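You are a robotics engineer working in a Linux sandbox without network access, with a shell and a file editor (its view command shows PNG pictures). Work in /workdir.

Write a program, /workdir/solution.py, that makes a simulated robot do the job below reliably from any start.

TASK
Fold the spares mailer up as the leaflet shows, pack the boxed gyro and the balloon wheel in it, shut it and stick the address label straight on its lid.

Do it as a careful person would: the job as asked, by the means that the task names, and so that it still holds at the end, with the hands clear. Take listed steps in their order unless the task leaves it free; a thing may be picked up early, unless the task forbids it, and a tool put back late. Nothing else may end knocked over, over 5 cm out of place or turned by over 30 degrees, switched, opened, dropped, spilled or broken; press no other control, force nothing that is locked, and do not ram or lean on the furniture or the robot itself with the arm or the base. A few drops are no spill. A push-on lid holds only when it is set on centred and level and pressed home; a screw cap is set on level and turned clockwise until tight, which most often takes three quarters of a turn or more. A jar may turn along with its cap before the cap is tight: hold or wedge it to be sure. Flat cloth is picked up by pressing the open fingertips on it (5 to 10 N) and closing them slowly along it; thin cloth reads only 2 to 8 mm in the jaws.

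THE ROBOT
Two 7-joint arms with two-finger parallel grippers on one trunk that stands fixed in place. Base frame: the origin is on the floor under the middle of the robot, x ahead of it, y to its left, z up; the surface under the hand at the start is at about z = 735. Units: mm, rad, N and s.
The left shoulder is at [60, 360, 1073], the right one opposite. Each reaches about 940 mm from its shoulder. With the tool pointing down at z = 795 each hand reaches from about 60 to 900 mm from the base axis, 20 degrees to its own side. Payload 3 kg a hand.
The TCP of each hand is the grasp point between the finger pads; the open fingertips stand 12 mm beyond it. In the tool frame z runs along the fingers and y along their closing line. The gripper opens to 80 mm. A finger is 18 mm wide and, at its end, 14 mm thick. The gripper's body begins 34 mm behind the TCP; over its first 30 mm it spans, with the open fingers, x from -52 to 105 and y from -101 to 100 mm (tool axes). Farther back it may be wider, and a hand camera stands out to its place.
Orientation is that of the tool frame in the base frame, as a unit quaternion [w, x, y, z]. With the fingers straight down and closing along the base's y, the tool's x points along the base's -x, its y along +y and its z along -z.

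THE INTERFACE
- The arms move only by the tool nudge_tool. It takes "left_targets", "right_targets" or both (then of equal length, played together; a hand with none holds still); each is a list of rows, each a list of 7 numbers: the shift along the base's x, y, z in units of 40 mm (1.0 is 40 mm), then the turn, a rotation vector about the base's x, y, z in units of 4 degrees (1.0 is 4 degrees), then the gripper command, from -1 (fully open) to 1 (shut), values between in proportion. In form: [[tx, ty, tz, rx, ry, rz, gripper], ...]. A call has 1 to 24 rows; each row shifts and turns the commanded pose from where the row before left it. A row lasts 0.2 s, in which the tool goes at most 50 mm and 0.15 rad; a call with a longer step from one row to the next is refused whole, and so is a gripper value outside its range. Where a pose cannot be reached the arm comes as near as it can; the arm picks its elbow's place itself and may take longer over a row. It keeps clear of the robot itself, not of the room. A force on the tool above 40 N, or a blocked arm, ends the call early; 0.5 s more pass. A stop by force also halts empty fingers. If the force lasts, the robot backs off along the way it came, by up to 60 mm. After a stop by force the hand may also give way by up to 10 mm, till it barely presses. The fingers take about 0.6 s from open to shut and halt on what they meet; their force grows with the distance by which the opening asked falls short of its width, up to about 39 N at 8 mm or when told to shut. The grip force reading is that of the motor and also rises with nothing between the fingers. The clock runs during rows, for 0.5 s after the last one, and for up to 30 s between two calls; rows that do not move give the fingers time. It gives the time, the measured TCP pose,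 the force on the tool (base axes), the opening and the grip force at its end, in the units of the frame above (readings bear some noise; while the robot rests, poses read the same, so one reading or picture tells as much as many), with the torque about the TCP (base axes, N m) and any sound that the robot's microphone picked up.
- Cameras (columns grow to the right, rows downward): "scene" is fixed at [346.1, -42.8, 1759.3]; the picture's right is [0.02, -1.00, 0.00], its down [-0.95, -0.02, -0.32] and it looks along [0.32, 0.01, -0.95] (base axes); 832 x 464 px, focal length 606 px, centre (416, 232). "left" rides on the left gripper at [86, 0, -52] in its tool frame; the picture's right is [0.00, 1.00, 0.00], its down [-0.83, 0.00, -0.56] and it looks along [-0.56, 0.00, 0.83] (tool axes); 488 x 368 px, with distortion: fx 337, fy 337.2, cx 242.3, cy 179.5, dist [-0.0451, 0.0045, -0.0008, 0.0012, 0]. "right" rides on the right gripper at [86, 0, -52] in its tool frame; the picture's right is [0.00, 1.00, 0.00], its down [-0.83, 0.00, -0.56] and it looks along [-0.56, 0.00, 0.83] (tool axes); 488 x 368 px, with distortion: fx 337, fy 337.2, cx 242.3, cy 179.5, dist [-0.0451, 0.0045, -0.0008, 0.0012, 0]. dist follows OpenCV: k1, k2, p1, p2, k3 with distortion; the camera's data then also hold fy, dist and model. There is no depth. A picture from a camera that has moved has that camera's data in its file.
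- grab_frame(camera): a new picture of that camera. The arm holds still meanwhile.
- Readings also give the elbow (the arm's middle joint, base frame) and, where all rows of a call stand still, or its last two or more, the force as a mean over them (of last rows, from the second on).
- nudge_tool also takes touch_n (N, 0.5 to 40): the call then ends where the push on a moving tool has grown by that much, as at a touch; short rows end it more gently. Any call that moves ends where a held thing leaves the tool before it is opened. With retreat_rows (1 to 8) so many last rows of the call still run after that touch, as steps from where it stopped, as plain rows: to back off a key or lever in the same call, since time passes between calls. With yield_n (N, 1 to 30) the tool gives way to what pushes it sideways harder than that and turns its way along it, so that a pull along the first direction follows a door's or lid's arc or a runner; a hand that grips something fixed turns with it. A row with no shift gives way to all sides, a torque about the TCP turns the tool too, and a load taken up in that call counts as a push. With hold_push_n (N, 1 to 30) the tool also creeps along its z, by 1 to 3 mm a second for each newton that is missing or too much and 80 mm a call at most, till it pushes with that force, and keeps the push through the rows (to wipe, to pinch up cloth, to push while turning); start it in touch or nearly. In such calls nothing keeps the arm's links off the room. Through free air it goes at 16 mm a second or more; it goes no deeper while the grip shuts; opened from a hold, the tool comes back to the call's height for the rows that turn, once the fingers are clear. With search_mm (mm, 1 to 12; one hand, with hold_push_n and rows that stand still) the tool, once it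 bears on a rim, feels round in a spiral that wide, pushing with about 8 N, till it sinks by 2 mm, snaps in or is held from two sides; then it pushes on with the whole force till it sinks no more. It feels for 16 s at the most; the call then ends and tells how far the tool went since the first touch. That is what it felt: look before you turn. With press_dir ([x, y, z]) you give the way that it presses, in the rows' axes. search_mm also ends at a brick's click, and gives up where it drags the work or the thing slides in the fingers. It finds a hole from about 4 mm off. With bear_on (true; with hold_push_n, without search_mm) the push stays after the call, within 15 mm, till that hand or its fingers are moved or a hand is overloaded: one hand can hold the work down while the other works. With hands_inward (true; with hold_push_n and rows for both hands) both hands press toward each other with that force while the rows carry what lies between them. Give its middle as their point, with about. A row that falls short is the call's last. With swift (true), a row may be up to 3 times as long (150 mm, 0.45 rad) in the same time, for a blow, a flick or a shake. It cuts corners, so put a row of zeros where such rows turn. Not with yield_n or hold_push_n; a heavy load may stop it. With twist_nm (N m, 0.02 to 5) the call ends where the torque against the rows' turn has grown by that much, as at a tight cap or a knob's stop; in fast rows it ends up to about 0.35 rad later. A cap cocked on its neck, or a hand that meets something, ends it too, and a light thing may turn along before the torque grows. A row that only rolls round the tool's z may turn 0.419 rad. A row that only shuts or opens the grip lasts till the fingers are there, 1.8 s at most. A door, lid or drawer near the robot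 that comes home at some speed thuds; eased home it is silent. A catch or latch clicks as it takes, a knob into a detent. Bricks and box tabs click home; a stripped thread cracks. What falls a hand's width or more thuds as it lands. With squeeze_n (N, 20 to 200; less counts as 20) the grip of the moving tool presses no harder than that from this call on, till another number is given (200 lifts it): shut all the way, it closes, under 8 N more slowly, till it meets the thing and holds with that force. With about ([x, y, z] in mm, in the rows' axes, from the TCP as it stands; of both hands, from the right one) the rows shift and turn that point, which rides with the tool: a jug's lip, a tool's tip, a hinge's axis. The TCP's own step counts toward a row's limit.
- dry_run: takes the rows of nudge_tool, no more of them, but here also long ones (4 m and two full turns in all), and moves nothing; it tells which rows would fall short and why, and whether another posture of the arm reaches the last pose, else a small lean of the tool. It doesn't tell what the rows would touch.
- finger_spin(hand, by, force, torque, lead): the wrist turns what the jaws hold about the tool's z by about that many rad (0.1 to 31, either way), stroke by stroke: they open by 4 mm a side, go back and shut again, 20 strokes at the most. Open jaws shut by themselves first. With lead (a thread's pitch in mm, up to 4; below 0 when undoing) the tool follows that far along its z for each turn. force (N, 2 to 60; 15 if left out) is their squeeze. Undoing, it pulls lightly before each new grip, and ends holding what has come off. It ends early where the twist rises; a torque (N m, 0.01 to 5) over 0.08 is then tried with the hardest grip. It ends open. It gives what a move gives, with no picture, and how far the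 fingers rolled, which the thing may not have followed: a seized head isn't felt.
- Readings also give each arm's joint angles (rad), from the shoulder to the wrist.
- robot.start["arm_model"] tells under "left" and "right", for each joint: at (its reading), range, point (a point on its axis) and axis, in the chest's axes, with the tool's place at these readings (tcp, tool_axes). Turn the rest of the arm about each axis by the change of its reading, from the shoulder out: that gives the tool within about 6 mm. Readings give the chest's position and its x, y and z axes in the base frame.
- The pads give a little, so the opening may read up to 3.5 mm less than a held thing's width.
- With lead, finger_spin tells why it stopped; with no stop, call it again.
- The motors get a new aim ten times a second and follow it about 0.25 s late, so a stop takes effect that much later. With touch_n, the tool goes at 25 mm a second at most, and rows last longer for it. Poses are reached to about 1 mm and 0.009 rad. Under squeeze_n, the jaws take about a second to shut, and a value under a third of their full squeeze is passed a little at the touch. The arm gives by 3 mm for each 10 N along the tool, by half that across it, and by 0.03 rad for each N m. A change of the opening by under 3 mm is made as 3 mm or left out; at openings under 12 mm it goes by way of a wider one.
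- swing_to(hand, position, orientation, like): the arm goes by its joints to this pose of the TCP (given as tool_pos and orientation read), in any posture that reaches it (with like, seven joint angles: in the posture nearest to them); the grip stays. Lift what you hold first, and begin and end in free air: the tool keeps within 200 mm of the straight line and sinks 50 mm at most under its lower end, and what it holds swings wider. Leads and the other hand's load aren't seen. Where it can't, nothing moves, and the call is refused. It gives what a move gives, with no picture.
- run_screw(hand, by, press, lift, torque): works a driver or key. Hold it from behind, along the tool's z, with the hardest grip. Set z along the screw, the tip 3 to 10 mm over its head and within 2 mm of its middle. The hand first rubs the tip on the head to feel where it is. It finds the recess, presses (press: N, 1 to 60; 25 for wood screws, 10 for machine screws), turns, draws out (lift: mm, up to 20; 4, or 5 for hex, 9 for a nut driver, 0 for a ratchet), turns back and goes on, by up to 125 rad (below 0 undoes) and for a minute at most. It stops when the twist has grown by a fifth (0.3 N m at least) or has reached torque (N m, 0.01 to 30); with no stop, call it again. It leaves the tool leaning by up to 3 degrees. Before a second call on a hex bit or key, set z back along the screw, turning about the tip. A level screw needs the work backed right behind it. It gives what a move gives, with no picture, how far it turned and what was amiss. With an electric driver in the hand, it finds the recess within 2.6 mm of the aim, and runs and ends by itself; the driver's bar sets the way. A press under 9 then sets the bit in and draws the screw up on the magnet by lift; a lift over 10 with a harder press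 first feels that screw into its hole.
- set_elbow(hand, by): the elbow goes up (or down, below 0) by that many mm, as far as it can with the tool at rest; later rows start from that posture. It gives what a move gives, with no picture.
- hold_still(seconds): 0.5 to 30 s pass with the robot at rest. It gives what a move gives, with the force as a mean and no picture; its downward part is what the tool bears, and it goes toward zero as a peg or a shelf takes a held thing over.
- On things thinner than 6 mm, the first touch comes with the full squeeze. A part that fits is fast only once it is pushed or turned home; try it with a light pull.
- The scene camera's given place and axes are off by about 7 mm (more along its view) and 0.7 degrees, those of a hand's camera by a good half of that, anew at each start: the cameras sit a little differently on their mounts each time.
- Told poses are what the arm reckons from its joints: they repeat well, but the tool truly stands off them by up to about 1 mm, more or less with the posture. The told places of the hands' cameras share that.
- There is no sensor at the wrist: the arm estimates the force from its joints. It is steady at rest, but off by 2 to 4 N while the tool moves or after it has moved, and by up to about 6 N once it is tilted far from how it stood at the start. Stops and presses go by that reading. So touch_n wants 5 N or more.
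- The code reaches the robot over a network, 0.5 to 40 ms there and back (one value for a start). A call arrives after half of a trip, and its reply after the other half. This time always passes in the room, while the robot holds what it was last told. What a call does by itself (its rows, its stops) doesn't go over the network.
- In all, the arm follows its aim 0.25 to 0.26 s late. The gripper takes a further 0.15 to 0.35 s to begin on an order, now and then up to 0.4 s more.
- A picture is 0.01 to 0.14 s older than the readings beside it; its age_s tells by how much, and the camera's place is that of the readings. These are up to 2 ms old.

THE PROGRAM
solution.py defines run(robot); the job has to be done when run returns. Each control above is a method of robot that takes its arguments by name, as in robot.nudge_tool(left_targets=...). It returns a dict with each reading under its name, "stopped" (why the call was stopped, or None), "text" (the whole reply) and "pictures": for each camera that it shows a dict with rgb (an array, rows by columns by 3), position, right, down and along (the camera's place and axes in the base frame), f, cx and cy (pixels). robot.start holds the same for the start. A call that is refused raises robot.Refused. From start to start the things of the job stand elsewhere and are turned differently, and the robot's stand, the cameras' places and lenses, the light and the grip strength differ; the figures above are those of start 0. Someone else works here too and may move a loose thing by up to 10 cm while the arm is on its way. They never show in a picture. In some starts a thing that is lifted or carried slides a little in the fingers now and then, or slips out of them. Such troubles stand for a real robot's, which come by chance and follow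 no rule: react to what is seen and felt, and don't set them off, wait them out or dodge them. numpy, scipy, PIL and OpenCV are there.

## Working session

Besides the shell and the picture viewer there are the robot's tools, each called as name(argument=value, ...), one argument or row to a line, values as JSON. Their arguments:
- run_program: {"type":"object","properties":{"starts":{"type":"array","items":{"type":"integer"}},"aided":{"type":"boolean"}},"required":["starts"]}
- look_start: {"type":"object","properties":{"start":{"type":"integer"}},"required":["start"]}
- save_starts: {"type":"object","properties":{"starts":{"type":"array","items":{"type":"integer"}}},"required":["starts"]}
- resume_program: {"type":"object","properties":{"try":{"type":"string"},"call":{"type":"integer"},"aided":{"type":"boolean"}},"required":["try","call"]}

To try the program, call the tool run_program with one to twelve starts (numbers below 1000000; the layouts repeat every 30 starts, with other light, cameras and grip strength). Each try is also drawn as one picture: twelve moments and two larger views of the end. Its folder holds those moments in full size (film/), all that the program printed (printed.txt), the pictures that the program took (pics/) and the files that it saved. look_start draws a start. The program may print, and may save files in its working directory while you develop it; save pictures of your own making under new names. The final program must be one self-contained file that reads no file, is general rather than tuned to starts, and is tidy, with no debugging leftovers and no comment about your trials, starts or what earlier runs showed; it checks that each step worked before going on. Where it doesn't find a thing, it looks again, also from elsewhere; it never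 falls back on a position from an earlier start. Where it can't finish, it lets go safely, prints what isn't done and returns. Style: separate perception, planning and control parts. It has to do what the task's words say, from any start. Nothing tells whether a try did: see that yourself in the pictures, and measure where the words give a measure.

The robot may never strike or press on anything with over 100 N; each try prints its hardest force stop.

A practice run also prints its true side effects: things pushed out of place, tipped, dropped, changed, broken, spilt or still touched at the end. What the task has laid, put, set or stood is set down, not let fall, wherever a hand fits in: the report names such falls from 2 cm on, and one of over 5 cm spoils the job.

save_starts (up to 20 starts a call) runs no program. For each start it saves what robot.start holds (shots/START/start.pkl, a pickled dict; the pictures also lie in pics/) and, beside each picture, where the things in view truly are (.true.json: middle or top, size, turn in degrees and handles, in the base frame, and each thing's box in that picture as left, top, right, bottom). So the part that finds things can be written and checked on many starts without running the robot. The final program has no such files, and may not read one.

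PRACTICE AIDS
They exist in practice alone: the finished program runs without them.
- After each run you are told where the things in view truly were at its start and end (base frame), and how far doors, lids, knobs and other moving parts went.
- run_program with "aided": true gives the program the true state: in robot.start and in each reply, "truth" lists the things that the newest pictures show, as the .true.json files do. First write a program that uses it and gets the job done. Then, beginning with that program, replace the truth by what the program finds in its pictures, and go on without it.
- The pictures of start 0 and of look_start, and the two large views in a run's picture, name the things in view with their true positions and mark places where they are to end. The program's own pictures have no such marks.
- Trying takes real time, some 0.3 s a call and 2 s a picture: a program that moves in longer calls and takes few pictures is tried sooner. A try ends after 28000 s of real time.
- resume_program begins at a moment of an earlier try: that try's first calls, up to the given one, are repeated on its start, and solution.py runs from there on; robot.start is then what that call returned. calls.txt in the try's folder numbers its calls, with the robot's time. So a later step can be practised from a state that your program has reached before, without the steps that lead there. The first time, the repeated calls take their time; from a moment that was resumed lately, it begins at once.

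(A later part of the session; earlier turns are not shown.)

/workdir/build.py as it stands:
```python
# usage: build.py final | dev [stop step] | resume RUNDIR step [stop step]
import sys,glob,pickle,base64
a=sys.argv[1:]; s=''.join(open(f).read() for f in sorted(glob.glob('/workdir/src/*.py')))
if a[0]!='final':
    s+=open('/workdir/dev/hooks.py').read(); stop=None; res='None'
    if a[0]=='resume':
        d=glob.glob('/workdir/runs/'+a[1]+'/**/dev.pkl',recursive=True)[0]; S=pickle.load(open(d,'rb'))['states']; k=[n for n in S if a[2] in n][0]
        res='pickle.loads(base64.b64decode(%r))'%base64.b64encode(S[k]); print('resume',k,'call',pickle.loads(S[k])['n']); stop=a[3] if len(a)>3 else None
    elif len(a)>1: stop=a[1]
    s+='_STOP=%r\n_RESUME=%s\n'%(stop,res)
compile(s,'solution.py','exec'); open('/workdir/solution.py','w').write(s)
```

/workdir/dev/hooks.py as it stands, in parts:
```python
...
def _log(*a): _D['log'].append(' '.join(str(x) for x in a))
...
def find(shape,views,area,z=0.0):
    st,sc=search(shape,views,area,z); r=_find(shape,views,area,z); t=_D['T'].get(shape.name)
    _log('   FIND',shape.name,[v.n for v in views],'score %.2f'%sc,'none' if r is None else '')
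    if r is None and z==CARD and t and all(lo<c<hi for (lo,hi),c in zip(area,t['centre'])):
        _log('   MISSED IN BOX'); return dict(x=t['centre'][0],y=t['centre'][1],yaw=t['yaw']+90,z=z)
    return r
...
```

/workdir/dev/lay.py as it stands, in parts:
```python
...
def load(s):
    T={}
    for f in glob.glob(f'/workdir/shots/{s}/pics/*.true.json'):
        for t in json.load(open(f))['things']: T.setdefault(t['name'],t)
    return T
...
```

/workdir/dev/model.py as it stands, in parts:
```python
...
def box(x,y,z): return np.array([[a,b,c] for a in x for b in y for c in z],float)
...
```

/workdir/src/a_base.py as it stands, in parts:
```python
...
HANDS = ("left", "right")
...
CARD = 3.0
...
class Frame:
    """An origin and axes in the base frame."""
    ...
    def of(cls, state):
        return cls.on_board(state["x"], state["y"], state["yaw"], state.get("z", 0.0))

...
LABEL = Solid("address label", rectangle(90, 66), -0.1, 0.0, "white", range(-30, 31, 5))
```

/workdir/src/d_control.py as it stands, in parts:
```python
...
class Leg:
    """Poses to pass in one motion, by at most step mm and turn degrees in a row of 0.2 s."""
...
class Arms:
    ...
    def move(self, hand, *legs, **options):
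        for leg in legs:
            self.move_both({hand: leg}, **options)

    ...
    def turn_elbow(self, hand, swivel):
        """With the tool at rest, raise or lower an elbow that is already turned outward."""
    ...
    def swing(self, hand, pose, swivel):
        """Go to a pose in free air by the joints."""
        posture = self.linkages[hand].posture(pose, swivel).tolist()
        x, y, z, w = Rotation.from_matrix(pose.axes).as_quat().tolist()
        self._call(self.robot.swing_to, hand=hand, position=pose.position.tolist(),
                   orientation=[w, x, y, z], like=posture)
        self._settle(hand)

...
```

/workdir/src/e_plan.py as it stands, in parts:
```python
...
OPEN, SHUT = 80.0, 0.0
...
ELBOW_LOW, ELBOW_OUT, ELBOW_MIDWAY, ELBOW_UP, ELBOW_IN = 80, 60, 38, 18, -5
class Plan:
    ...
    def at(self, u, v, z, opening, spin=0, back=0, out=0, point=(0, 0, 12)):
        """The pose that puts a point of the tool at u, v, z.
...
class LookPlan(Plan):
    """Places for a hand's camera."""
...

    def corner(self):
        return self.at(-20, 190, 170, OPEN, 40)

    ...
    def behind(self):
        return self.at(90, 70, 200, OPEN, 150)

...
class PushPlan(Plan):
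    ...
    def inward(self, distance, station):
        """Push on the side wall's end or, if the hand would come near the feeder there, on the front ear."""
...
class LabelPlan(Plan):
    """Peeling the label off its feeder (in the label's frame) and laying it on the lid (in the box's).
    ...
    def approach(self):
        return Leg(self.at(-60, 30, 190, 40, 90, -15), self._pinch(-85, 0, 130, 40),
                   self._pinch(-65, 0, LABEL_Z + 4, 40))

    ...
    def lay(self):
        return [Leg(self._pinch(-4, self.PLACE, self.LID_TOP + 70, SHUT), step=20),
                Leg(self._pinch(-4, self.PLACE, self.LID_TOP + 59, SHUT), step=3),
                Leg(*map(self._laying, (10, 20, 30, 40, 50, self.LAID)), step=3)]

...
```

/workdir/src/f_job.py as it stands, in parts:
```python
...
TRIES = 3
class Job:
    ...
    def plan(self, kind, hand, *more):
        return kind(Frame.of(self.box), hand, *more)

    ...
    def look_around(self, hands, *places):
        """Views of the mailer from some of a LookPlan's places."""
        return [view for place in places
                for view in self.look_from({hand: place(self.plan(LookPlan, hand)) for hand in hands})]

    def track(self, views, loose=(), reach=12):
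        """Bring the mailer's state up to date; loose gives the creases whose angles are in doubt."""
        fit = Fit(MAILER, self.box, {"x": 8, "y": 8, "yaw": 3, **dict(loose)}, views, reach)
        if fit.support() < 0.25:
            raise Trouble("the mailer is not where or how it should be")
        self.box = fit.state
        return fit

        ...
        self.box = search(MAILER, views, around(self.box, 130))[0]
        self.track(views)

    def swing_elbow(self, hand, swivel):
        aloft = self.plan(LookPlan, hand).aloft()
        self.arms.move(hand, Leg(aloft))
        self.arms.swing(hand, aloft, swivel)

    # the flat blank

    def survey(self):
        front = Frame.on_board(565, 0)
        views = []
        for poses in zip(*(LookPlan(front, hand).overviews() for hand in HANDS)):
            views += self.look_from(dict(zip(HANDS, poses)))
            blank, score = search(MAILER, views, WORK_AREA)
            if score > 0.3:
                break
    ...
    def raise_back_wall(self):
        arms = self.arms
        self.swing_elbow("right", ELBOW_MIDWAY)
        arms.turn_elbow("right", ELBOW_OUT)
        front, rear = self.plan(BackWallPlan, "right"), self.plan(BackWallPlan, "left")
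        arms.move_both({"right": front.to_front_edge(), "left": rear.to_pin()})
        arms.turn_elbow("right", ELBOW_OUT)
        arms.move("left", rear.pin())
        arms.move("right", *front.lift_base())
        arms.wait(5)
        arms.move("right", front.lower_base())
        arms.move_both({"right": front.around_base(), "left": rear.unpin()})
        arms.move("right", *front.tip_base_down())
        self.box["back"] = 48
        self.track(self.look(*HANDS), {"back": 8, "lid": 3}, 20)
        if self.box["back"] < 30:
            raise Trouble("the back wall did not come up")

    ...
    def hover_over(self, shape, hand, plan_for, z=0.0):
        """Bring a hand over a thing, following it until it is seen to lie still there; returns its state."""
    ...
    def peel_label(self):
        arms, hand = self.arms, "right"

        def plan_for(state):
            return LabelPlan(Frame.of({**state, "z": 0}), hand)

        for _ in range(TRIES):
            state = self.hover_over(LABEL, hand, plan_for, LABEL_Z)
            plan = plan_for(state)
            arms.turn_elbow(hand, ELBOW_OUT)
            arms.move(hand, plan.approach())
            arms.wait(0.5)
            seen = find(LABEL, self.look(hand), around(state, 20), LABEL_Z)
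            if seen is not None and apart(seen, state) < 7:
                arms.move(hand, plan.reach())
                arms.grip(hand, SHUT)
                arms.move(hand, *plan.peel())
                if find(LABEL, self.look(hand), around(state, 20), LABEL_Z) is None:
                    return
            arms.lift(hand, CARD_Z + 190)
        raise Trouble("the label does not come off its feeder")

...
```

```bash
cd /workdir && sed -i 's/            arms.turn_elbow(hand, ELBOW_OUT)\n            arms.move(hand, plan.approach())/X/' src/f_job.py && python3 - <<'E'
p='/workdir/src/f_job.py'; s=open(p).read()
s=s.replace('''            arms.turn_elbow(hand, ELBOW_OUT)
            arms.move(hand, plan.approach())''','''            arms.turn_elbow(hand, ELBOW_MIDWAY)
            arms.move(hand, plan.approach())''')
open(p,'w').write(s)
E
python3 dev/mock.py 19 q | grep -A100 "^packing the wheel" | grep "'l'" | cut -c1-150 | sed -n '1,3p;10,40p'; for s in 3 4 19 9; do python3 dev/mock.py $s | tail -2; done
```

```text
188 crease_wings:3 ('l', [1.14, -0.03, -1.04, 2.43, -0.04, 0.73, -1.44], 2, 60) ('r', [-0.87, 1.08, 1.57, 2.14, -1.15, 1.32, -0.36], 64, 999)
190 crease_wings:7 ('l', [0.47, 0.7, -0.69, 1.83, 1.27, 1.43, -2.36], -24, 60) ('r', [-0.11, 0.89, 1.1, 1.43, -0.8, 1.31, -0.54], 45, 999)
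194 crease_wing:4 ('l', [0.57, 0.68, -0.66, 1.86, 1.31, 1.34, -2.31], -22, 60)
215 shut_lid:2 ('l', [1.21, -0.04, -1.11, 2.43, -0.05, 0.73, -1.43], 2, 60)
217 shut_lid:2 ('l', [1.16, -0.09, -1.01, 2.53, -0.12, 0.66, -0.46], 4, 60)
219 shut_lid:4 ('l', [0.99, 0.5, -0.83, 2.35, 1.45, 1.01, -2.53], -21, 60)
220 shut_lid:4 ('l', [0.97, 0.55, -0.8, 2.33, 1.5, 1.02, -2.56], -22, 60)
234 shut_lid:8 ('l', [1.02, 0.4, -0.89, 2.37, 1.35, 1.0, -2.47], -18, 60)
235 check_lid:1 ('l', [1.88, 0.31, -1.69, 2.52, 0.47, 0.72, -0.88], -18, 60) ('r', [-0.83, 0.83, 1.46, 2.22, -0.99, 1.08, 0.5], 48, 999)
237 check_lid:1 ('l', [1.85, 0.09, -1.74, 2.43, 0.14, 0.73, -1.57], -5, 60) ('r', [-0.87, 0.98, 1.53, 2.14, -1.07, 1.23, -0.4], 57, 999)
253 label_in_hand:5 ('l', [2.41, -0.57, -1.98, 2.0, -0.64, 1.0, -1.87], 30, 60)
258 stick_label:5 ('l', [2.48, -1.08, -2.08, 1.91, -0.26, 1.02, -1.89], 51, 60)
259 stick_label:5 ('l', [2.5, -1.1, -2.1, 1.91, -0.27, 1.0, -1.89], 52, 60)
264 stick_label:7 ('l', [2.18, -0.93, -1.96, 1.87, -0.2, 1.34, -2.02], 48, 60)
266 label_on_lid:5 ('l', [2.83, -0.25, -2.31, 2.21, -0.15, 0.88, 0.62], 11, 60)
268 stick_label:11 ('l', [2.86, -0.67, -2.36, 2.07, -0.74, 0.7, 0.99], 26, 60)
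269 stick_label:11 ('l', [2.86, -0.69, -2.36, 2.07, -0.77, 0.7, 1.01], 27, 60)
270 stick_label:11 ('l', [2.83, -0.65, -2.32, 2.08, -0.74, 0.72, 0.99], 26, 60)
271 stick_label:11 ('l', [2.84, -0.64, -2.33, 2.15, -0.76, 0.67, 1.04], 26, 60)
272 stick_label:11 ('l', [2.85, -0.65, -2.35, 2.14, -0.78, 0.66, 1.05], 26, 60)
273 stick_label:11 ('l', [2.82, -0.61, -2.3, 2.15, -0.74, 0.69, 1.02], 25, 60)
274 stick_label:11 ('l', [2.82, -0.6, -2.32, 2.21, -0.76, 0.64, 1.07], 25, 60)
275 stick_label:11 ('l', [2.84, -0.61, -2.34, 2.21, -0.78, 0.63, 1.08], 25, 60)
276 stick_label:11 ('l', [2.8, -0.57, -2.29, 2.22, -0.73, 0.66, 1.05], 24, 60)
277 stick_label:11 ('l', [2.81, -0.56, -2.3, 2.28, -0.76, 0.61, 1.1], 23, 60)
278 stick_label:11 ('l', [2.83, -0.58, -2.32, 2.28, -0.79, 0.6, 1.11], 24, 60)
279 stick_label:11 ('l', [2.79, -0.53, -2.27, 2.29, -0.73, 0.62, 1.08], 23, 60)
280 label_on_lid:5 ('l', [2.52, -0.42, -1.98, 2.2, -0.39, 0.93, 0.79], 22, 60)
282 check_lid:1 ('l', [1.6, -0.38, -1.48, 2.51, -0.56, 0.75, -0.14], 22, 60) ('r', [-0.77, 0.56, 1.34, 2.26, -0.73, 0.89, 0.35], 32, 999)
284 check_lid:1 ('l', [1.67, -0.6, -1.54, 2.38, -0.77, 0.94, -0.92], 35, 60) ('r', [-0.85, 0.74, 1.44, 2.17, -0.88, 1.06, -0.5], 43, 999)
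peeling the label        t=459  |                                                 | r q6  0.04 sw  22.. 64 lim 0.21(5) 
sticking the label on    t=514  | l q6  0.74 sw -18..  4 lim 0.80(2) shelf   60 | r q6  0.15 sw  25.. 43 lim 0.33(4) 
peeling the label        t=459  |                                                 | r q6  0.09 sw  22.. 64 lim 0.23(5) 
sticking the label on    t=515  | l q6  0.73 sw -19..  2 lim 0.79(4) shelf   60 | r q6  0.19 sw  29.. 45 lim 0.39(4) 
peeling the label        t=466  |                                                 | r q6  0.25 sw  14.. 61 lim 0.39(5) 
sticking the label on    t=522  | l q6  0.60 sw   9.. 52 lim 0.00(1) shelf   60 | r q6  0.36 sw  17.. 43 lim 0.71(4) 
peeling the label        t=464  |                                                 | r q6  0.24 sw  15.. 61 lim 0.37(5) 
sticking the label on    t=519  | l q6  0.63 sw -29.. 18 lim 0.54(4) shelf   60 | r q6  0.34 sw  17.. 42 lim 0.71(4) 
```

```bash
cd /workdir && python3 - <<'E'
p='/workdir/src/f_job.py'; s=open(p).read()
s=s.replace('''            arms.turn_elbow(hand, ELBOW_MIDWAY)
            arms.move(hand, plan.approach())''','''            arms.turn_elbow(hand, ELBOW_OUT)
            arms.move(hand, plan.approach())''')
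s=s.replace('''            return LabelPlan(Frame.of({**state, "z": 0}), hand)

''','''            return LabelPlan(Frame.of({**state, "z": 0}), hand)

        self.swing_elbow("left", ELBOW_IN)
''')
open(p,'w').write(s)
E
for s in 3 19 9 22 28 1; do (python3 dev/mock.py $s | tail -7 | cut -c1-82 | sed "s/^/$s /" > tmp/mock$s.txt) & done; wait; cat tmp/mock{3,19,9,22,28,1}.txt; python3 - <<'E'
import sys; sys.path.insert(0,'/workdir/dev'); import lay
for s in range(30):
    T=lay.load(s); l=T['address label']['centre']; m=T['spares mailer']; g=T['boxed gyro']; w=T['balloon wheel']['centre']; bx,by=l[0]-3-118,l[1]+345
    print(s,'station',int(bx),int(by),'blank',int(m['centre'][0]-bx),int(m['centre'][1]-by),int(m['yaw']+90),'gyro',int(g['centre'][0]-bx),int(g['centre'][1]-by),int(g['yaw']+90),'wheel',int(w[0]-bx),int(w[1]-by),'label yaw',T['address label']['yaw']+90)
E
```

```text
3 letting go of the tray   t=311  | l q6  0.73 sw  -4.. 16 lim 0.81(4) shelf   59 | 
3 packing the gyro         t=333  | l q6  0.42 sw -15.. -2 lim 0.74(4) shelf   48 | 
3 packing the wheel        t=350  | l q6  0.39 sw -14.. -5 lim 0.72(4) shelf   58 | 
3 creasing the wings       t=403  | l q6  0.64 sw -12..  4 lim 0.80(4) shelf   58 | 
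3 shutting the lid         t=437  | l q6  0.40 sw  -5..  3 lim 0.71(4) shelf   58 | 
3 peeling the label        t=461  | l q6  0.82 sw  -4.. -1 lim 0.87(4) shelf   37 | 
3 sticking the label on    t=518  | l q6  0.77 sw -34..-11 lim 0.70(2) shelf   60 | 
19 letting go of the tray   t=316  | l q6  0.65 sw  -4.. 15 lim 0.50(4) shelf   60 | 
19 packing the gyro         t=340  | l q6  0.39 sw -17..  0 lim 0.55(4) shelf   60 | 
19 packing the wheel        t=357  | l q6  0.42 sw -19.. -4 lim 0.55(4) shelf   60 | 
19 creasing the wings       t=410  | l q6  0.72 sw -24..  2 lim 0.60(4) shelf   60 | 
19 shutting the lid         t=445  | l q6  0.52 sw -22..  4 lim 0.46(4) shelf   60 | 
19 peeling the label        t=469  | l q6  0.78 sw -28..-10 lim 0.61(4) shelf   60 | 
19 sticking the label on    t=526  | l q6  0.60 sw  -4.. 35 lim 0.00(1) shelf   60 | 
9 letting go of the tray   t=315  | l q6  0.66 sw  -4.. 15 lim 0.54(4) shelf   60 | 
9 packing the gyro         t=338  | l q6  0.38 sw -14.. -0 lim 0.57(4) shelf   60 | 
9 packing the wheel        t=355  | l q6  0.41 sw -21.. -5 lim 0.58(4) shelf   60 | 
9 creasing the wings       t=408  | l q6  0.73 sw -21.. -1 lim 0.64(4) shelf   60 | 
9 shutting the lid         t=443  | l q6  0.53 sw -17..  2 lim 0.50(4) shelf   60 | 
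9 peeling the label        t=467  | l q6  0.76 sw   3.. 15 lim 0.64(4) shelf   60 | 
9 sticking the label on    t=524  | l q6  0.65 sw  -4.. 41 lim 0.00(1) shelf   36 | 
22 letting go of the tray   t=311  | l q6  0.67 sw  -4.. 16 lim 0.60(4) shelf   60 | 
22 packing the gyro         t=330  | l q6  0.33 sw -11.. -1 lim 0.59(4) shelf   60 | 
22 packing the wheel        t=347  | l q6  0.34 sw  -8.. -2 lim 0.59(4) shelf   60 | 
22 creasing the wings       t=400  | l q6  0.69 sw  -7.. -1 lim 0.68(4) shelf   60 | 
22 shutting the lid         t=435  | l q6  0.45 sw  -4.. -1 lim 0.54(4) shelf   60 | 
22 peeling the label        t=459  | l q6  0.77 sw  -1..  4 lim 0.68(4) shelf   60 | 
22 sticking the label on    t=516  | l q6  0.66 sw  -4.. 65 lim 0.00(1) shelf  -22 | 
28 letting go of the tray   t=317  | l q6  0.67 sw  -4.. 16 lim 0.59(4) shelf   60 | 
28 packing the gyro         t=339  | l q6  0.36 sw -13.. -1 lim 0.60(4) shelf   60 | 
28 packing the wheel        t=355  | l q6  0.37 sw -14.. -4 lim 0.60(4) shelf   60 | 
28 creasing the wings       t=408  | l q6  0.71 sw -14.. -2 lim 0.67(4) shelf   60 | 
28 shutting the lid         t=443  | l q6  0.48 sw -10.. -1 lim 0.53(4) shelf   60 | 
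28 peeling the label        t=467  | l q6  0.77 sw  -1..  8 lim 0.68(4) shelf   60 | 
28 sticking the label on    t=524  | l q6  0.66 sw  -4.. 63 lim 0.00(1) shelf  -23 | 
1 letting go of the tray   t=319  | l q6  0.69 sw  -4.. 16 lim 0.65(4) shelf   60 | 
1 packing the gyro         t=341  | l q6  0.38 sw -14.. -1 lim 0.63(4) shelf   60 | 
1 packing the wheel        t=358  | l q6  0.36 sw -14.. -4 lim 0.64(4) shelf   60 | 
1 creasing the wings       t=411  | l q6  0.69 sw -11.. -3 lim 0.71(4) shelf   60 | 
1 shutting the lid         t=445  | l q6  0.45 sw  -7.. -2 lim 0.58(4) shelf   60 | 
1 peeling the label        t=469  | l q6  0.78 sw  -2..  4 lim 0.73(4) shelf   60 | 
1 sticking the label on    t=526  | l q6  0.64 sw  -3.. 84 lim 0.00(1) shelf  -46 | 
0 station 586 -5 blank 33 -1 0 gyro 177 321 146 wheel 4 277 label yaw 0.0
1 station 528 -57 blank 44 -14 13 gyro 190 284 175 wheel 12 278 label yaw -1.0
2 station 529 -23 blank 38 1 -1 gyro 176 328 -19 wheel 10 256 label yaw -1.0
3 station 527 -145 blank 40 1 -1 gyro 167 305 7 wheel 27 333 label yaw -1.0
4 station 537 -120 blank 35 0 0 gyro 154 257 -13 wheel 70 366 label yaw 0.0
5 station 532 26 blank 37 0 0 gyro 159 274 144 wheel 9 369 label yaw 0.0
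6 station 537 -120 blank 35 0 0 gyro 155 316 127 wheel -20 351 label yaw 0.0
7 station 528 -114 blank 33 0 0 gyro 179 297 15 wheel 24 285 label yaw 0.0
8 station 538 -46 blank 35 0 0 gyro 178 252 -23 wheel 81 355 label yaw 0.0
9 station 537 80 blank 35 0 0 gyro 169 379 167 wheel 130 254 label yaw 0.0
10 station 532 -21 blank 37 0 0 gyro 185 279 -45 wheel 146 380 label yaw 0.0
11 station 534 -51 blank 31 -1 1 gyro 188 266 234 wheel 39 352 label yaw 1.0
12 station 528 -73 blank 33 -1 0 gyro 170 367 -82 wheel -26 338 label yaw 0.0
13 station 535 -55 blank 32 0 0 gyro 191 218 97 wheel 146 354 label yaw 0.0
14 station 527 -52 blank 38 1 0 gyro 187 295 74 wheel 148 398 label yaw 0.0
15 station 584 -10 blank 32 -1 0 gyro 158 275 137 wheel -42 269 label yaw 0.0
16 station 529 -77 blank 34 0 0 gyro 182 293 104 wheel -1 303 label yaw 0.0
17 station 528 29 blank 33 -1 0 gyro 165 251 175 wheel 54 375 label yaw 0.0
18 station 579 19 blank 31 -1 1 gyro 175 399 -58 wheel 5 277 label yaw 1.0
19 station 529 95 blank 36 1 0 gyro 176 388 119 wheel 4 350 label yaw 0.0
20 station 528 -30 blank 35 0 0 gyro 186 291 -6 wheel -38 305 label yaw 0.0
21 station 537 -70 blank 35 0 0 gyro 156 356 110 wheel 55 398 label yaw 0.0
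22 station 531 -10 blank 45 -41 -4 gyro 175 254 -74 wheel 62 267 label yaw 1.0
23 station 532 -40 blank 37 1 0 gyro 188 400 239 wheel 95 330 label yaw 0.0
24 station 533 31 blank 30 -1 1 gyro 190 301 2 wheel -57 264 label yaw 1.0
25 station 533 31 blank 31 -1 1 gyro 188 348 153 wheel 32 373 label yaw 1.0
26 station 537 56 blank 33 0 0 gyro 186 257 82 wheel 15 315 label yaw 0.0
27 station 537 30 blank 35 0 0 gyro 158 262 228 wheel 33 350 label yaw 0.0
28 station 530 -5 blank 35 0 0 gyro 186 350 8 wheel 22 320 label yaw 0.0
29 station 537 -20 blank 35 0 0 gyro 181 341 -34 wheel -48 276 label yaw 0.0
```

```bash
cd /workdir && python3 - <<'E'
import pickle,glob
for r in ('063_start19','063_start22','064_start0'):
    D=pickle.load(open(f'/workdir/runs/{r}/dev.pkl','rb')); print(r); last=None; o=[]
    for c in D['calls']:
        q=c['left_joint angles']
        if last is None or abs(q[0]-last[0])>0.15 or abs(q[1]-last[1])>0.25: o.append('%d %s %.2f/%.2f/%.2f'%(c['n'],c['where'].split(':')[0][:9],*q[:3])); last=q
    print(' | '.join(o))
E
```

```text
063_start19
1 survey 0.02/0.06/0.28 | 17 place_bla 0.09/0.53/0.04 | 26 place_bla -0.10/0.05/0.25 | 33 raise_bac -0.30/1.00/0.71 | 40 raise_bac -0.40/0.62/0.68 | 47 crease_ba -0.38/0.93/0.58 | 50 crease_ba -0.56/0.83/0.75 | 60 crease_ba -0.56/0.05/0.65 | 65 raise_fro -0.19/0.56/0.47 | 74 give_up -0.48/-0.09/0.84
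063_start22
1 survey 0.21/0.05/0.10 | 5 survey 0.23/0.38/0.23 | 25 place_bla 0.44/0.68/-0.14 | 33 place_bla 0.57/0.35/-0.23 | 34 place_bla 0.24/0.23/0.10 | 41 raise_bac -0.02/1.06/0.61 | 48 raise_bac -0.08/0.66/0.52 | 55 crease_ba -0.11/0.91/0.46 | 57 crease_ba -0.27/0.83/0.66 | 67 crease_ba -0.18/0.09/0.49 | 72 raise_fro 0.23/0.61/0.32 | 80 raise_fro -0.20/0.16/0.67 | 84 hold_for_ -0.04/0.53/0.59 | 107 give_up -0.33/-0.04/0.93
064_start0
166 lock_side -0.24/0.61/0.73 | 167 lock_side -0.07/0.85/0.42 | 169 lock_side -0.36/0.93/0.75 | 172 lock_side -0.13/1.00/0.70 | 173 lock_side 0.10/0.97/0.49 | 183 lock_side 0.26/0.96/0.34 | 187 lock_side -0.15/0.56/0.62 | 191 leave_tra 0.50/0.37/-0.21 | 209 pack 0.08/0.80/-0.02 | 216 pack 0.89/0.49/-0.46 | 217 pack 0.98/0.77/-0.38 | 221 pack 1.00/0.49/-0.46 | 224 pack 0.68/0.30/-0.67 | 231 pack 0.60/0.59/-0.38 | 234 pack 0.94/0.68/-0.40 | 241 crease_wi 0.64/0.20/-0.38 | 246 crease_wi 0.17/0.72/-0.16 | 278 shut_lid 0.62/0.20/-0.36 | 281 shut_lid 0.80/0.18/-0.48 | 284 shut_lid 0.41/0.49/-0.07 | 304 shut_lid 0.67/0.19/-0.41 | 333 stick_lab 0.57/0.54/-0.16 | 341 stick_lab 0.34/0.86/0.09 | 347 stick_lab 0.17/0.65/0.00 | 349 stick_lab 0.92/0.50/-0.38 | 352 stick_lab 0.90/0.78/-0.36 | 364 stick_lab 0.94/0.50/-0.39 | 367 stick_lab 0.74/0.18/-0.41
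```

```bash
cd /workdir && python3 - <<'E'
p='/workdir/src/f_job.py'; s=open(p).read()
s=s.replace('''    def swing_elbow(self, hand, swivel):
        aloft = self.plan(LookPlan, hand).aloft()
        self.arms.move(hand, Leg(aloft))
        self.arms.swing(hand, aloft, swivel)
''','''    def swing_elbow(self, hand, swivel, place=LookPlan.aloft):
        pose = place(self.plan(LookPlan, hand))
        self.arms.move(hand, Leg(pose))
        self.arms.swing(hand, pose, swivel)
''')
s=s.replace('''        self.swing_elbow("left", ELBOW_IN)
        for _ in range(TRIES):
            state = self.hover_over(LABEL''','''        self.swing_elbow("left", ELBOW_IN, LookPlan.overhead)
        arms.move("left", Leg(self.plan(LookPlan, "left").behind()))
        for _ in range(TRIES):
            state = self.hover_over(LABEL''')
s=s.replace('''        arms = self.arms
        self.track(self.look_around(HANDS, LookPlan.beside), {"lid": 5})
        left, right''','''        arms = self.arms
        self.swing_elbow("left", ELBOW_IN, LookPlan.overhead)
        self.track(self.look_around(HANDS, LookPlan.beside), {"lid": 5})
        left, right''')
open(p,'w').write(s)
p='/workdir/src/e_plan.py'; s=open(p).read()
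s=s.replace('''    def corner(self):''','''    def overhead(self):
        return self.at(0, 50, 260, OPEN, 40)

    def corner(self):''')
open(p,'w').write(s)
E
for s in 3 19 9 22 28 1; do (python3 dev/mock.py $s c | tail -9 | grep -v "tip+', 'label" | cut -c1-82 | sed "s/^/$s /" > tmp/mock$s.txt) & done; wait; cat tmp/mock{3,19,9,22,28,1}.txt
```

```text
3 packing the gyro         t=333  | l q6  0.42 sw -15.. -2 lim 0.74(4) shelf   48 | 
3 packing the wheel        t=350  | l q6  0.39 sw -14.. -5 lim 0.72(4) shelf   58 | 
3 creasing the wings       t=406  | l q6  0.63 sw -12..  7 lim 0.80(4) shelf   56 | 
3 shutting the lid         t=441  | l q6  0.38 sw  -4..  6 lim 0.70(4) shelf   58 | 
3 peeling the label        t=468  | l q6  0.83 sw  -7..  1 lim 0.92(4) shelf   60 | 
3 sticking the label on    t=523  | l q6  0.73 sw -11.. 13 lim 0.79(2) shelf   60 | 
19 packing the gyro         t=340  | l q6  0.39 sw -17..  0 lim 0.55(4) shelf   60 | 
19 packing the wheel        t=357  | l q6  0.42 sw -19.. -4 lim 0.55(4) shelf   60 | 
19 creasing the wings       t=414  | l q6  0.65 sw -10.. 43 lim 0.42(1) shelf   60 | 
19 shutting the lid         t=449  | l q6  0.37 sw  -4.. 33 lim 0.27(1) shelf   60 | 
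19 peeling the label        t=476  | l q6  0.75 sw  -3.. 27 lim 0.18(1) shelf   60 | 
19 sticking the label on    t=530  | l q6  0.60 sw   9.. 48 lim 0.00(1) shelf   60 | 
9 packing the gyro         t=338  | l q6  0.38 sw -14.. -0 lim 0.57(4) shelf   60 | 
9 packing the wheel        t=355  | l q6  0.41 sw -21.. -5 lim 0.58(4) shelf   60 | 
9 creasing the wings       t=412  | l q6  0.52 sw -10.. 59 lim 0.56(2) shelf   40 | 
9 shutting the lid         t=446  | l q6  0.28 sw  -3.. 48 lim 0.40(1) shelf   34 | 
9 peeling the label        t=474  | l q6  0.76 sw -17.. -0 lim 0.29(1) shelf   60 | 
9 sticking the label on    t=528  | l q6  0.63 sw -29.. 18 lim 0.54(4) shelf   60 | 
22 packing the gyro         t=330  | l q6  0.33 sw -11.. -1 lim 0.59(4) shelf   60 | 
22 packing the wheel        t=347  | l q6  0.34 sw  -8.. -2 lim 0.59(4) shelf   60 | 
22 creasing the wings       t=404  | l q6  0.71 sw -17.. -2 lim 0.68(4) shelf   60 | 
22 shutting the lid         t=438  | l q6  0.49 sw -12.. -2 lim 0.54(4) shelf   60 | 
22 peeling the label        t=466  | l q6  0.77 sw  -9.. -3 lim 0.71(4) shelf   60 | 
22 sticking the label on    t=520  | l q6  0.60 sw -18.. -2 lim 0.60(4) shelf   60 | 
28 packing the gyro         t=339  | l q6  0.36 sw -13.. -1 lim 0.60(4) shelf   60 | 
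28 packing the wheel        t=355  | l q6  0.37 sw -14.. -4 lim 0.60(4) shelf   60 | 
28 creasing the wings       t=412  | l q6  0.71 sw -18.. -2 lim 0.67(4) shelf   60 | 
28 shutting the lid         t=447  | l q6  0.50 sw -14.. -1 lim 0.54(4) shelf   60 | 
28 peeling the label        t=474  | l q6  0.77 sw -10.. -3 lim 0.70(4) shelf   60 | 
28 sticking the label on    t=528  | l q6  0.60 sw -19.. -1 lim 0.59(4) shelf   60 | 
1 packing the gyro         t=341  | l q6  0.38 sw -14.. -1 lim 0.63(4) shelf   60 | 
1 packing the wheel        t=358  | l q6  0.36 sw -14.. -4 lim 0.64(4) shelf   60 | 
1 creasing the wings       t=414  | l q6  0.69 sw -11.. -3 lim 0.71(4) shelf   60 | 
1 shutting the lid         t=449  | l q6  0.45 sw  -7.. -2 lim 0.58(4) shelf   60 | 
1 peeling the label        t=476  | l q6  0.79 sw  -7.. -3 lim 0.77(4) shelf   60 | 
1 sticking the label on    t=531  | l q6  0.63 sw -13..  1 lim 0.65(4) shelf   60 | 
```

```bash
cd /workdir && sed -i 's/self.swing_elbow("left", ELBOW_IN, LookPlan.overhead)/self.swing_elbow("left", 0, LookPlan.overhead)/' src/f_job.py && sed -i 's/return self.at(0, 50, 260, OPEN, 40)/return self.at(0, 20, 230, OPEN, 40)/' src/e_plan.py; for s in 3 19 9 22 26 17; do (python3 dev/mock.py $s | tail -4 | cut -c1-82 | sed "s/^/$s /" > tmp/mock$s.txt) & done; wait; cat tmp/mock{3,19,9,22,26,17}.txt;  python3 dev/mock.py 19 q | grep -A100 "^packing the wheel" | grep "'l'" | cut -c1-90 | head -24
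```

```text
3 creasing the wings       t=406  | l q6  0.61 sw -12.. 18 lim 0.79(4) shelf   19 | 
3 shutting the lid         t=441  | l q6  0.31 sw  -2.. 15 lim 0.69(4) shelf   28 | 
3 peeling the label        t=468  | l q6  0.82 sw  -4..  8 lim 0.93(4) shelf   59 | 
3 sticking the label on    t=523  | l q6  0.70 sw  -4.. 23 lim 0.74(2) shelf   30 | 
19 creasing the wings       t=414  | l q6  0.72 sw -11..  0 lim 0.60(4) shelf   60 | 
19 shutting the lid         t=449  | l q6  0.49 sw  -3..  1 lim 0.47(4) shelf   60 | 
19 peeling the label        t=476  | l q6  0.74 sw  -0..  1 lim 0.62(4) shelf   60 | 
19 sticking the label on    t=530  | l q6  0.43 sw  -1..  7 lim 0.50(4) shelf   60 | 
9 creasing the wings       t=412  | l q6  0.72 sw -10..  2 lim 0.64(4) shelf   60 | 
9 shutting the lid         t=446  | l q6  0.49 sw  -2..  0 lim 0.50(4) shelf   60 | 
9 peeling the label        t=474  | l q6  0.75 sw  -1..  1 lim 0.65(4) shelf   60 | 
9 sticking the label on    t=528  | l q6  0.46 sw  -1..  8 lim 0.54(4) shelf   60 | 
22 creasing the wings       t=404  | l q6  0.69 sw  -5..  5 lim 0.68(4) shelf   60 | 
22 shutting the lid         t=438  | l q6  0.43 sw  -1..  2 lim 0.54(4) shelf   60 | 
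22 peeling the label        t=466  | l q6  0.76 sw  -2..  3 lim 0.71(4) shelf   60 | 
22 sticking the label on    t=520  | l q6  0.54 sw  -1.. 13 lim 0.60(4) shelf   60 | 
26 creasing the wings       t=407  | l q6  0.72 sw  -6..  3 lim 0.65(4) shelf   60 | 
26 shutting the lid         t=442  | l q6  0.48 sw  -1..  0 lim 0.51(4) shelf   60 | 
26 peeling the label        t=469  | l q6  0.75 sw  -1..  2 lim 0.67(4) shelf   60 | 
26 sticking the label on    t=524  | l q6  0.48 sw  -1.. 10 lim 0.55(4) shelf   60 | 
17 creasing the wings       t=413  | l q6  0.70 sw -10..  3 lim 0.64(4) shelf   60 | 
17 shutting the lid         t=448  | l q6  0.45 sw  -1..  0 lim 0.50(4) shelf   60 | 
17 peeling the label        t=475  | l q6  0.75 sw  -1..  2 lim 0.66(4) shelf   60 | 
17 sticking the label on    t=530  | l q6  0.49 sw  -1.. 10 lim 0.55(4) shelf   60 | 
188 swing_elbow:2 ('l', [1.39, 0.06, -0.92, 2.24, 0.06, 0.86, -0.27], -3, 60)
189 crease_wings:4 ('l', [0.29, -0.02, -0.19, 2.43, -0.0, 0.72, -1.46], 0, 60) ('r', [-0.8
191 crease_wings:8 ('l', [0.02, 0.57, -0.15, 1.86, 1.01, 1.19, -2.27], -5, 60) ('r', [-0.1
195 crease_wing:4 ('l', [0.1, 0.56, -0.1, 1.88, 1.06, 1.11, -2.23], -3, 60)
196 crease_wing:4 ('l', [0.03, 0.51, -0.02, 2.11, 1.31, 1.2, -2.48], -1, 60)
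197 crease_wing:4 ('l', [0.04, 0.52, 0.01, 2.11, 1.37, 1.2, -2.49], 0, 60)
198 crease_wing:4 ('l', [0.05, 0.52, 0.01, 2.11, 1.37, 1.2, -2.49], 0, 60)
200 crease_wings:13 ('l', [0.05, 0.54, 0.01, 2.1, 1.37, 1.19, -2.5], 0, 60)
214 crease_wings:23 ('l', [0.0, 0.51, -0.04, 2.1, 1.28, 1.24, -2.49], -1, 60)
215 crease_wings:23 ('l', [-0.05, 0.52, -0.08, 2.09, 1.22, 1.3, -2.5], -2, 60)
216 shut_lid:2 ('l', [0.31, -0.02, -0.21, 2.43, -0.01, 0.72, -1.46], 0, 60)
218 shut_lid:2 ('l', [0.32, -0.05, -0.17, 2.54, -0.01, 0.65, -0.53], 0, 60)
220 shut_lid:4 ('l', [0.31, 0.35, -0.13, 2.36, 1.24, 0.74, -2.47], -3, 60)
221 shut_lid:4 ('l', [0.31, 0.39, -0.12, 2.34, 1.28, 0.73, -2.5], -3, 60)
235 shut_lid:8 ('l', [0.31, 0.26, -0.16, 2.39, 1.16, 0.77, -2.39], -2, 60)
236 check_lid:1 ('l', [0.44, -0.05, -0.29, 2.54, -0.02, 0.65, -0.53], 1, 60) ('r', [-0.83,
238 check_lid:1 ('l', [0.44, -0.02, -0.33, 2.43, -0.01, 0.72, -1.46], 0, 60) ('r', [-0.87,
240 swing_elbow:2 ('l', [0.61, 0.04, -0.14, 2.25, 0.01, 0.86, -0.23], 0, 60)
241 peel_label:7 ('l', [0.28, 0.25, 0.05, 2.04, -0.02, 0.85, -2.28], 1, 60)
256 label_in_hand:5 ('l', [0.28, 0.25, 0.05, 2.04, -0.02, 0.85, -2.28], 1, 60)
261 stick_label:5 ('l', [0.13, 0.63, 0.19, 1.88, 0.63, 1.14, -2.47], 6, 60)
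262 stick_label:5 ('l', [0.13, 0.65, 0.19, 1.88, 0.64, 1.12, -2.48], 7, 60)
267 stick_label:7 ('l', [-0.04, 0.46, 0.08, 1.85, 0.52, 1.44, -2.55], 2, 60)
269 label_on_lid:5 ('l', [0.51, 0.17, -0.0, 2.22, 0.09, 0.88, 0.44], 0, 60)
```

```bash
cd /workdir && python3 - <<'E'
p='/workdir/src/f_job.py'; s=open(p).read()
s=s.replace('''self.swing_elbow("left", 0, LookPlan.overhead)''','''self.straighten_left_arm()''')
s=s.replace('''    # the flat blank
''','''    def straighten_left_arm(self):
        """Unwind the left shoulder, with the elbow upright or, where the shelf is near, a little inward."""
        self.swing_elbow("left", np.interp(self.box["y"], (-100, -20), (ELBOW_IN, 0)), LookPlan.overhead)

    # the flat blank
''')
open(p,'w').write(s)
p='/workdir/dev/hooks.py'; s=open(p).read()
s=s.replace("""if r is None and z==CARD and t and all(lo<c<hi for (lo,hi),c in zip(area,t['centre'])):
        _log('   MISSED IN BOX'); return dict(x=t['centre'][0],y=t['centre'][1],yaw=t['yaw']+90,z=z)""","""if r is None and z==CARD and t and all(lo<c<hi for (lo,hi),c in zip(area,t['centre'])): _log('   MISSED IN BOX')""")
open(p,'w').write(s)
E
python3 dev/mock.py 1 c | grep "near\|TROUBLE\|Error\|stick"; python3 build.py dev
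```

```text
   near peel_label 16 [(1.5, 'tip+', 'label')]
   near peel_label 17 [(-2.9, 'tip+', 'label')]
   near peel_label 18 [(-2.0, 'tip+', 'label')]
sticking the label on    t=531  | l q6  0.60 sw  -5.. 12 lim 0.65(4) shelf   60 | r q6  0.76 sw  66.. 77 lim 0.43(4) 
```

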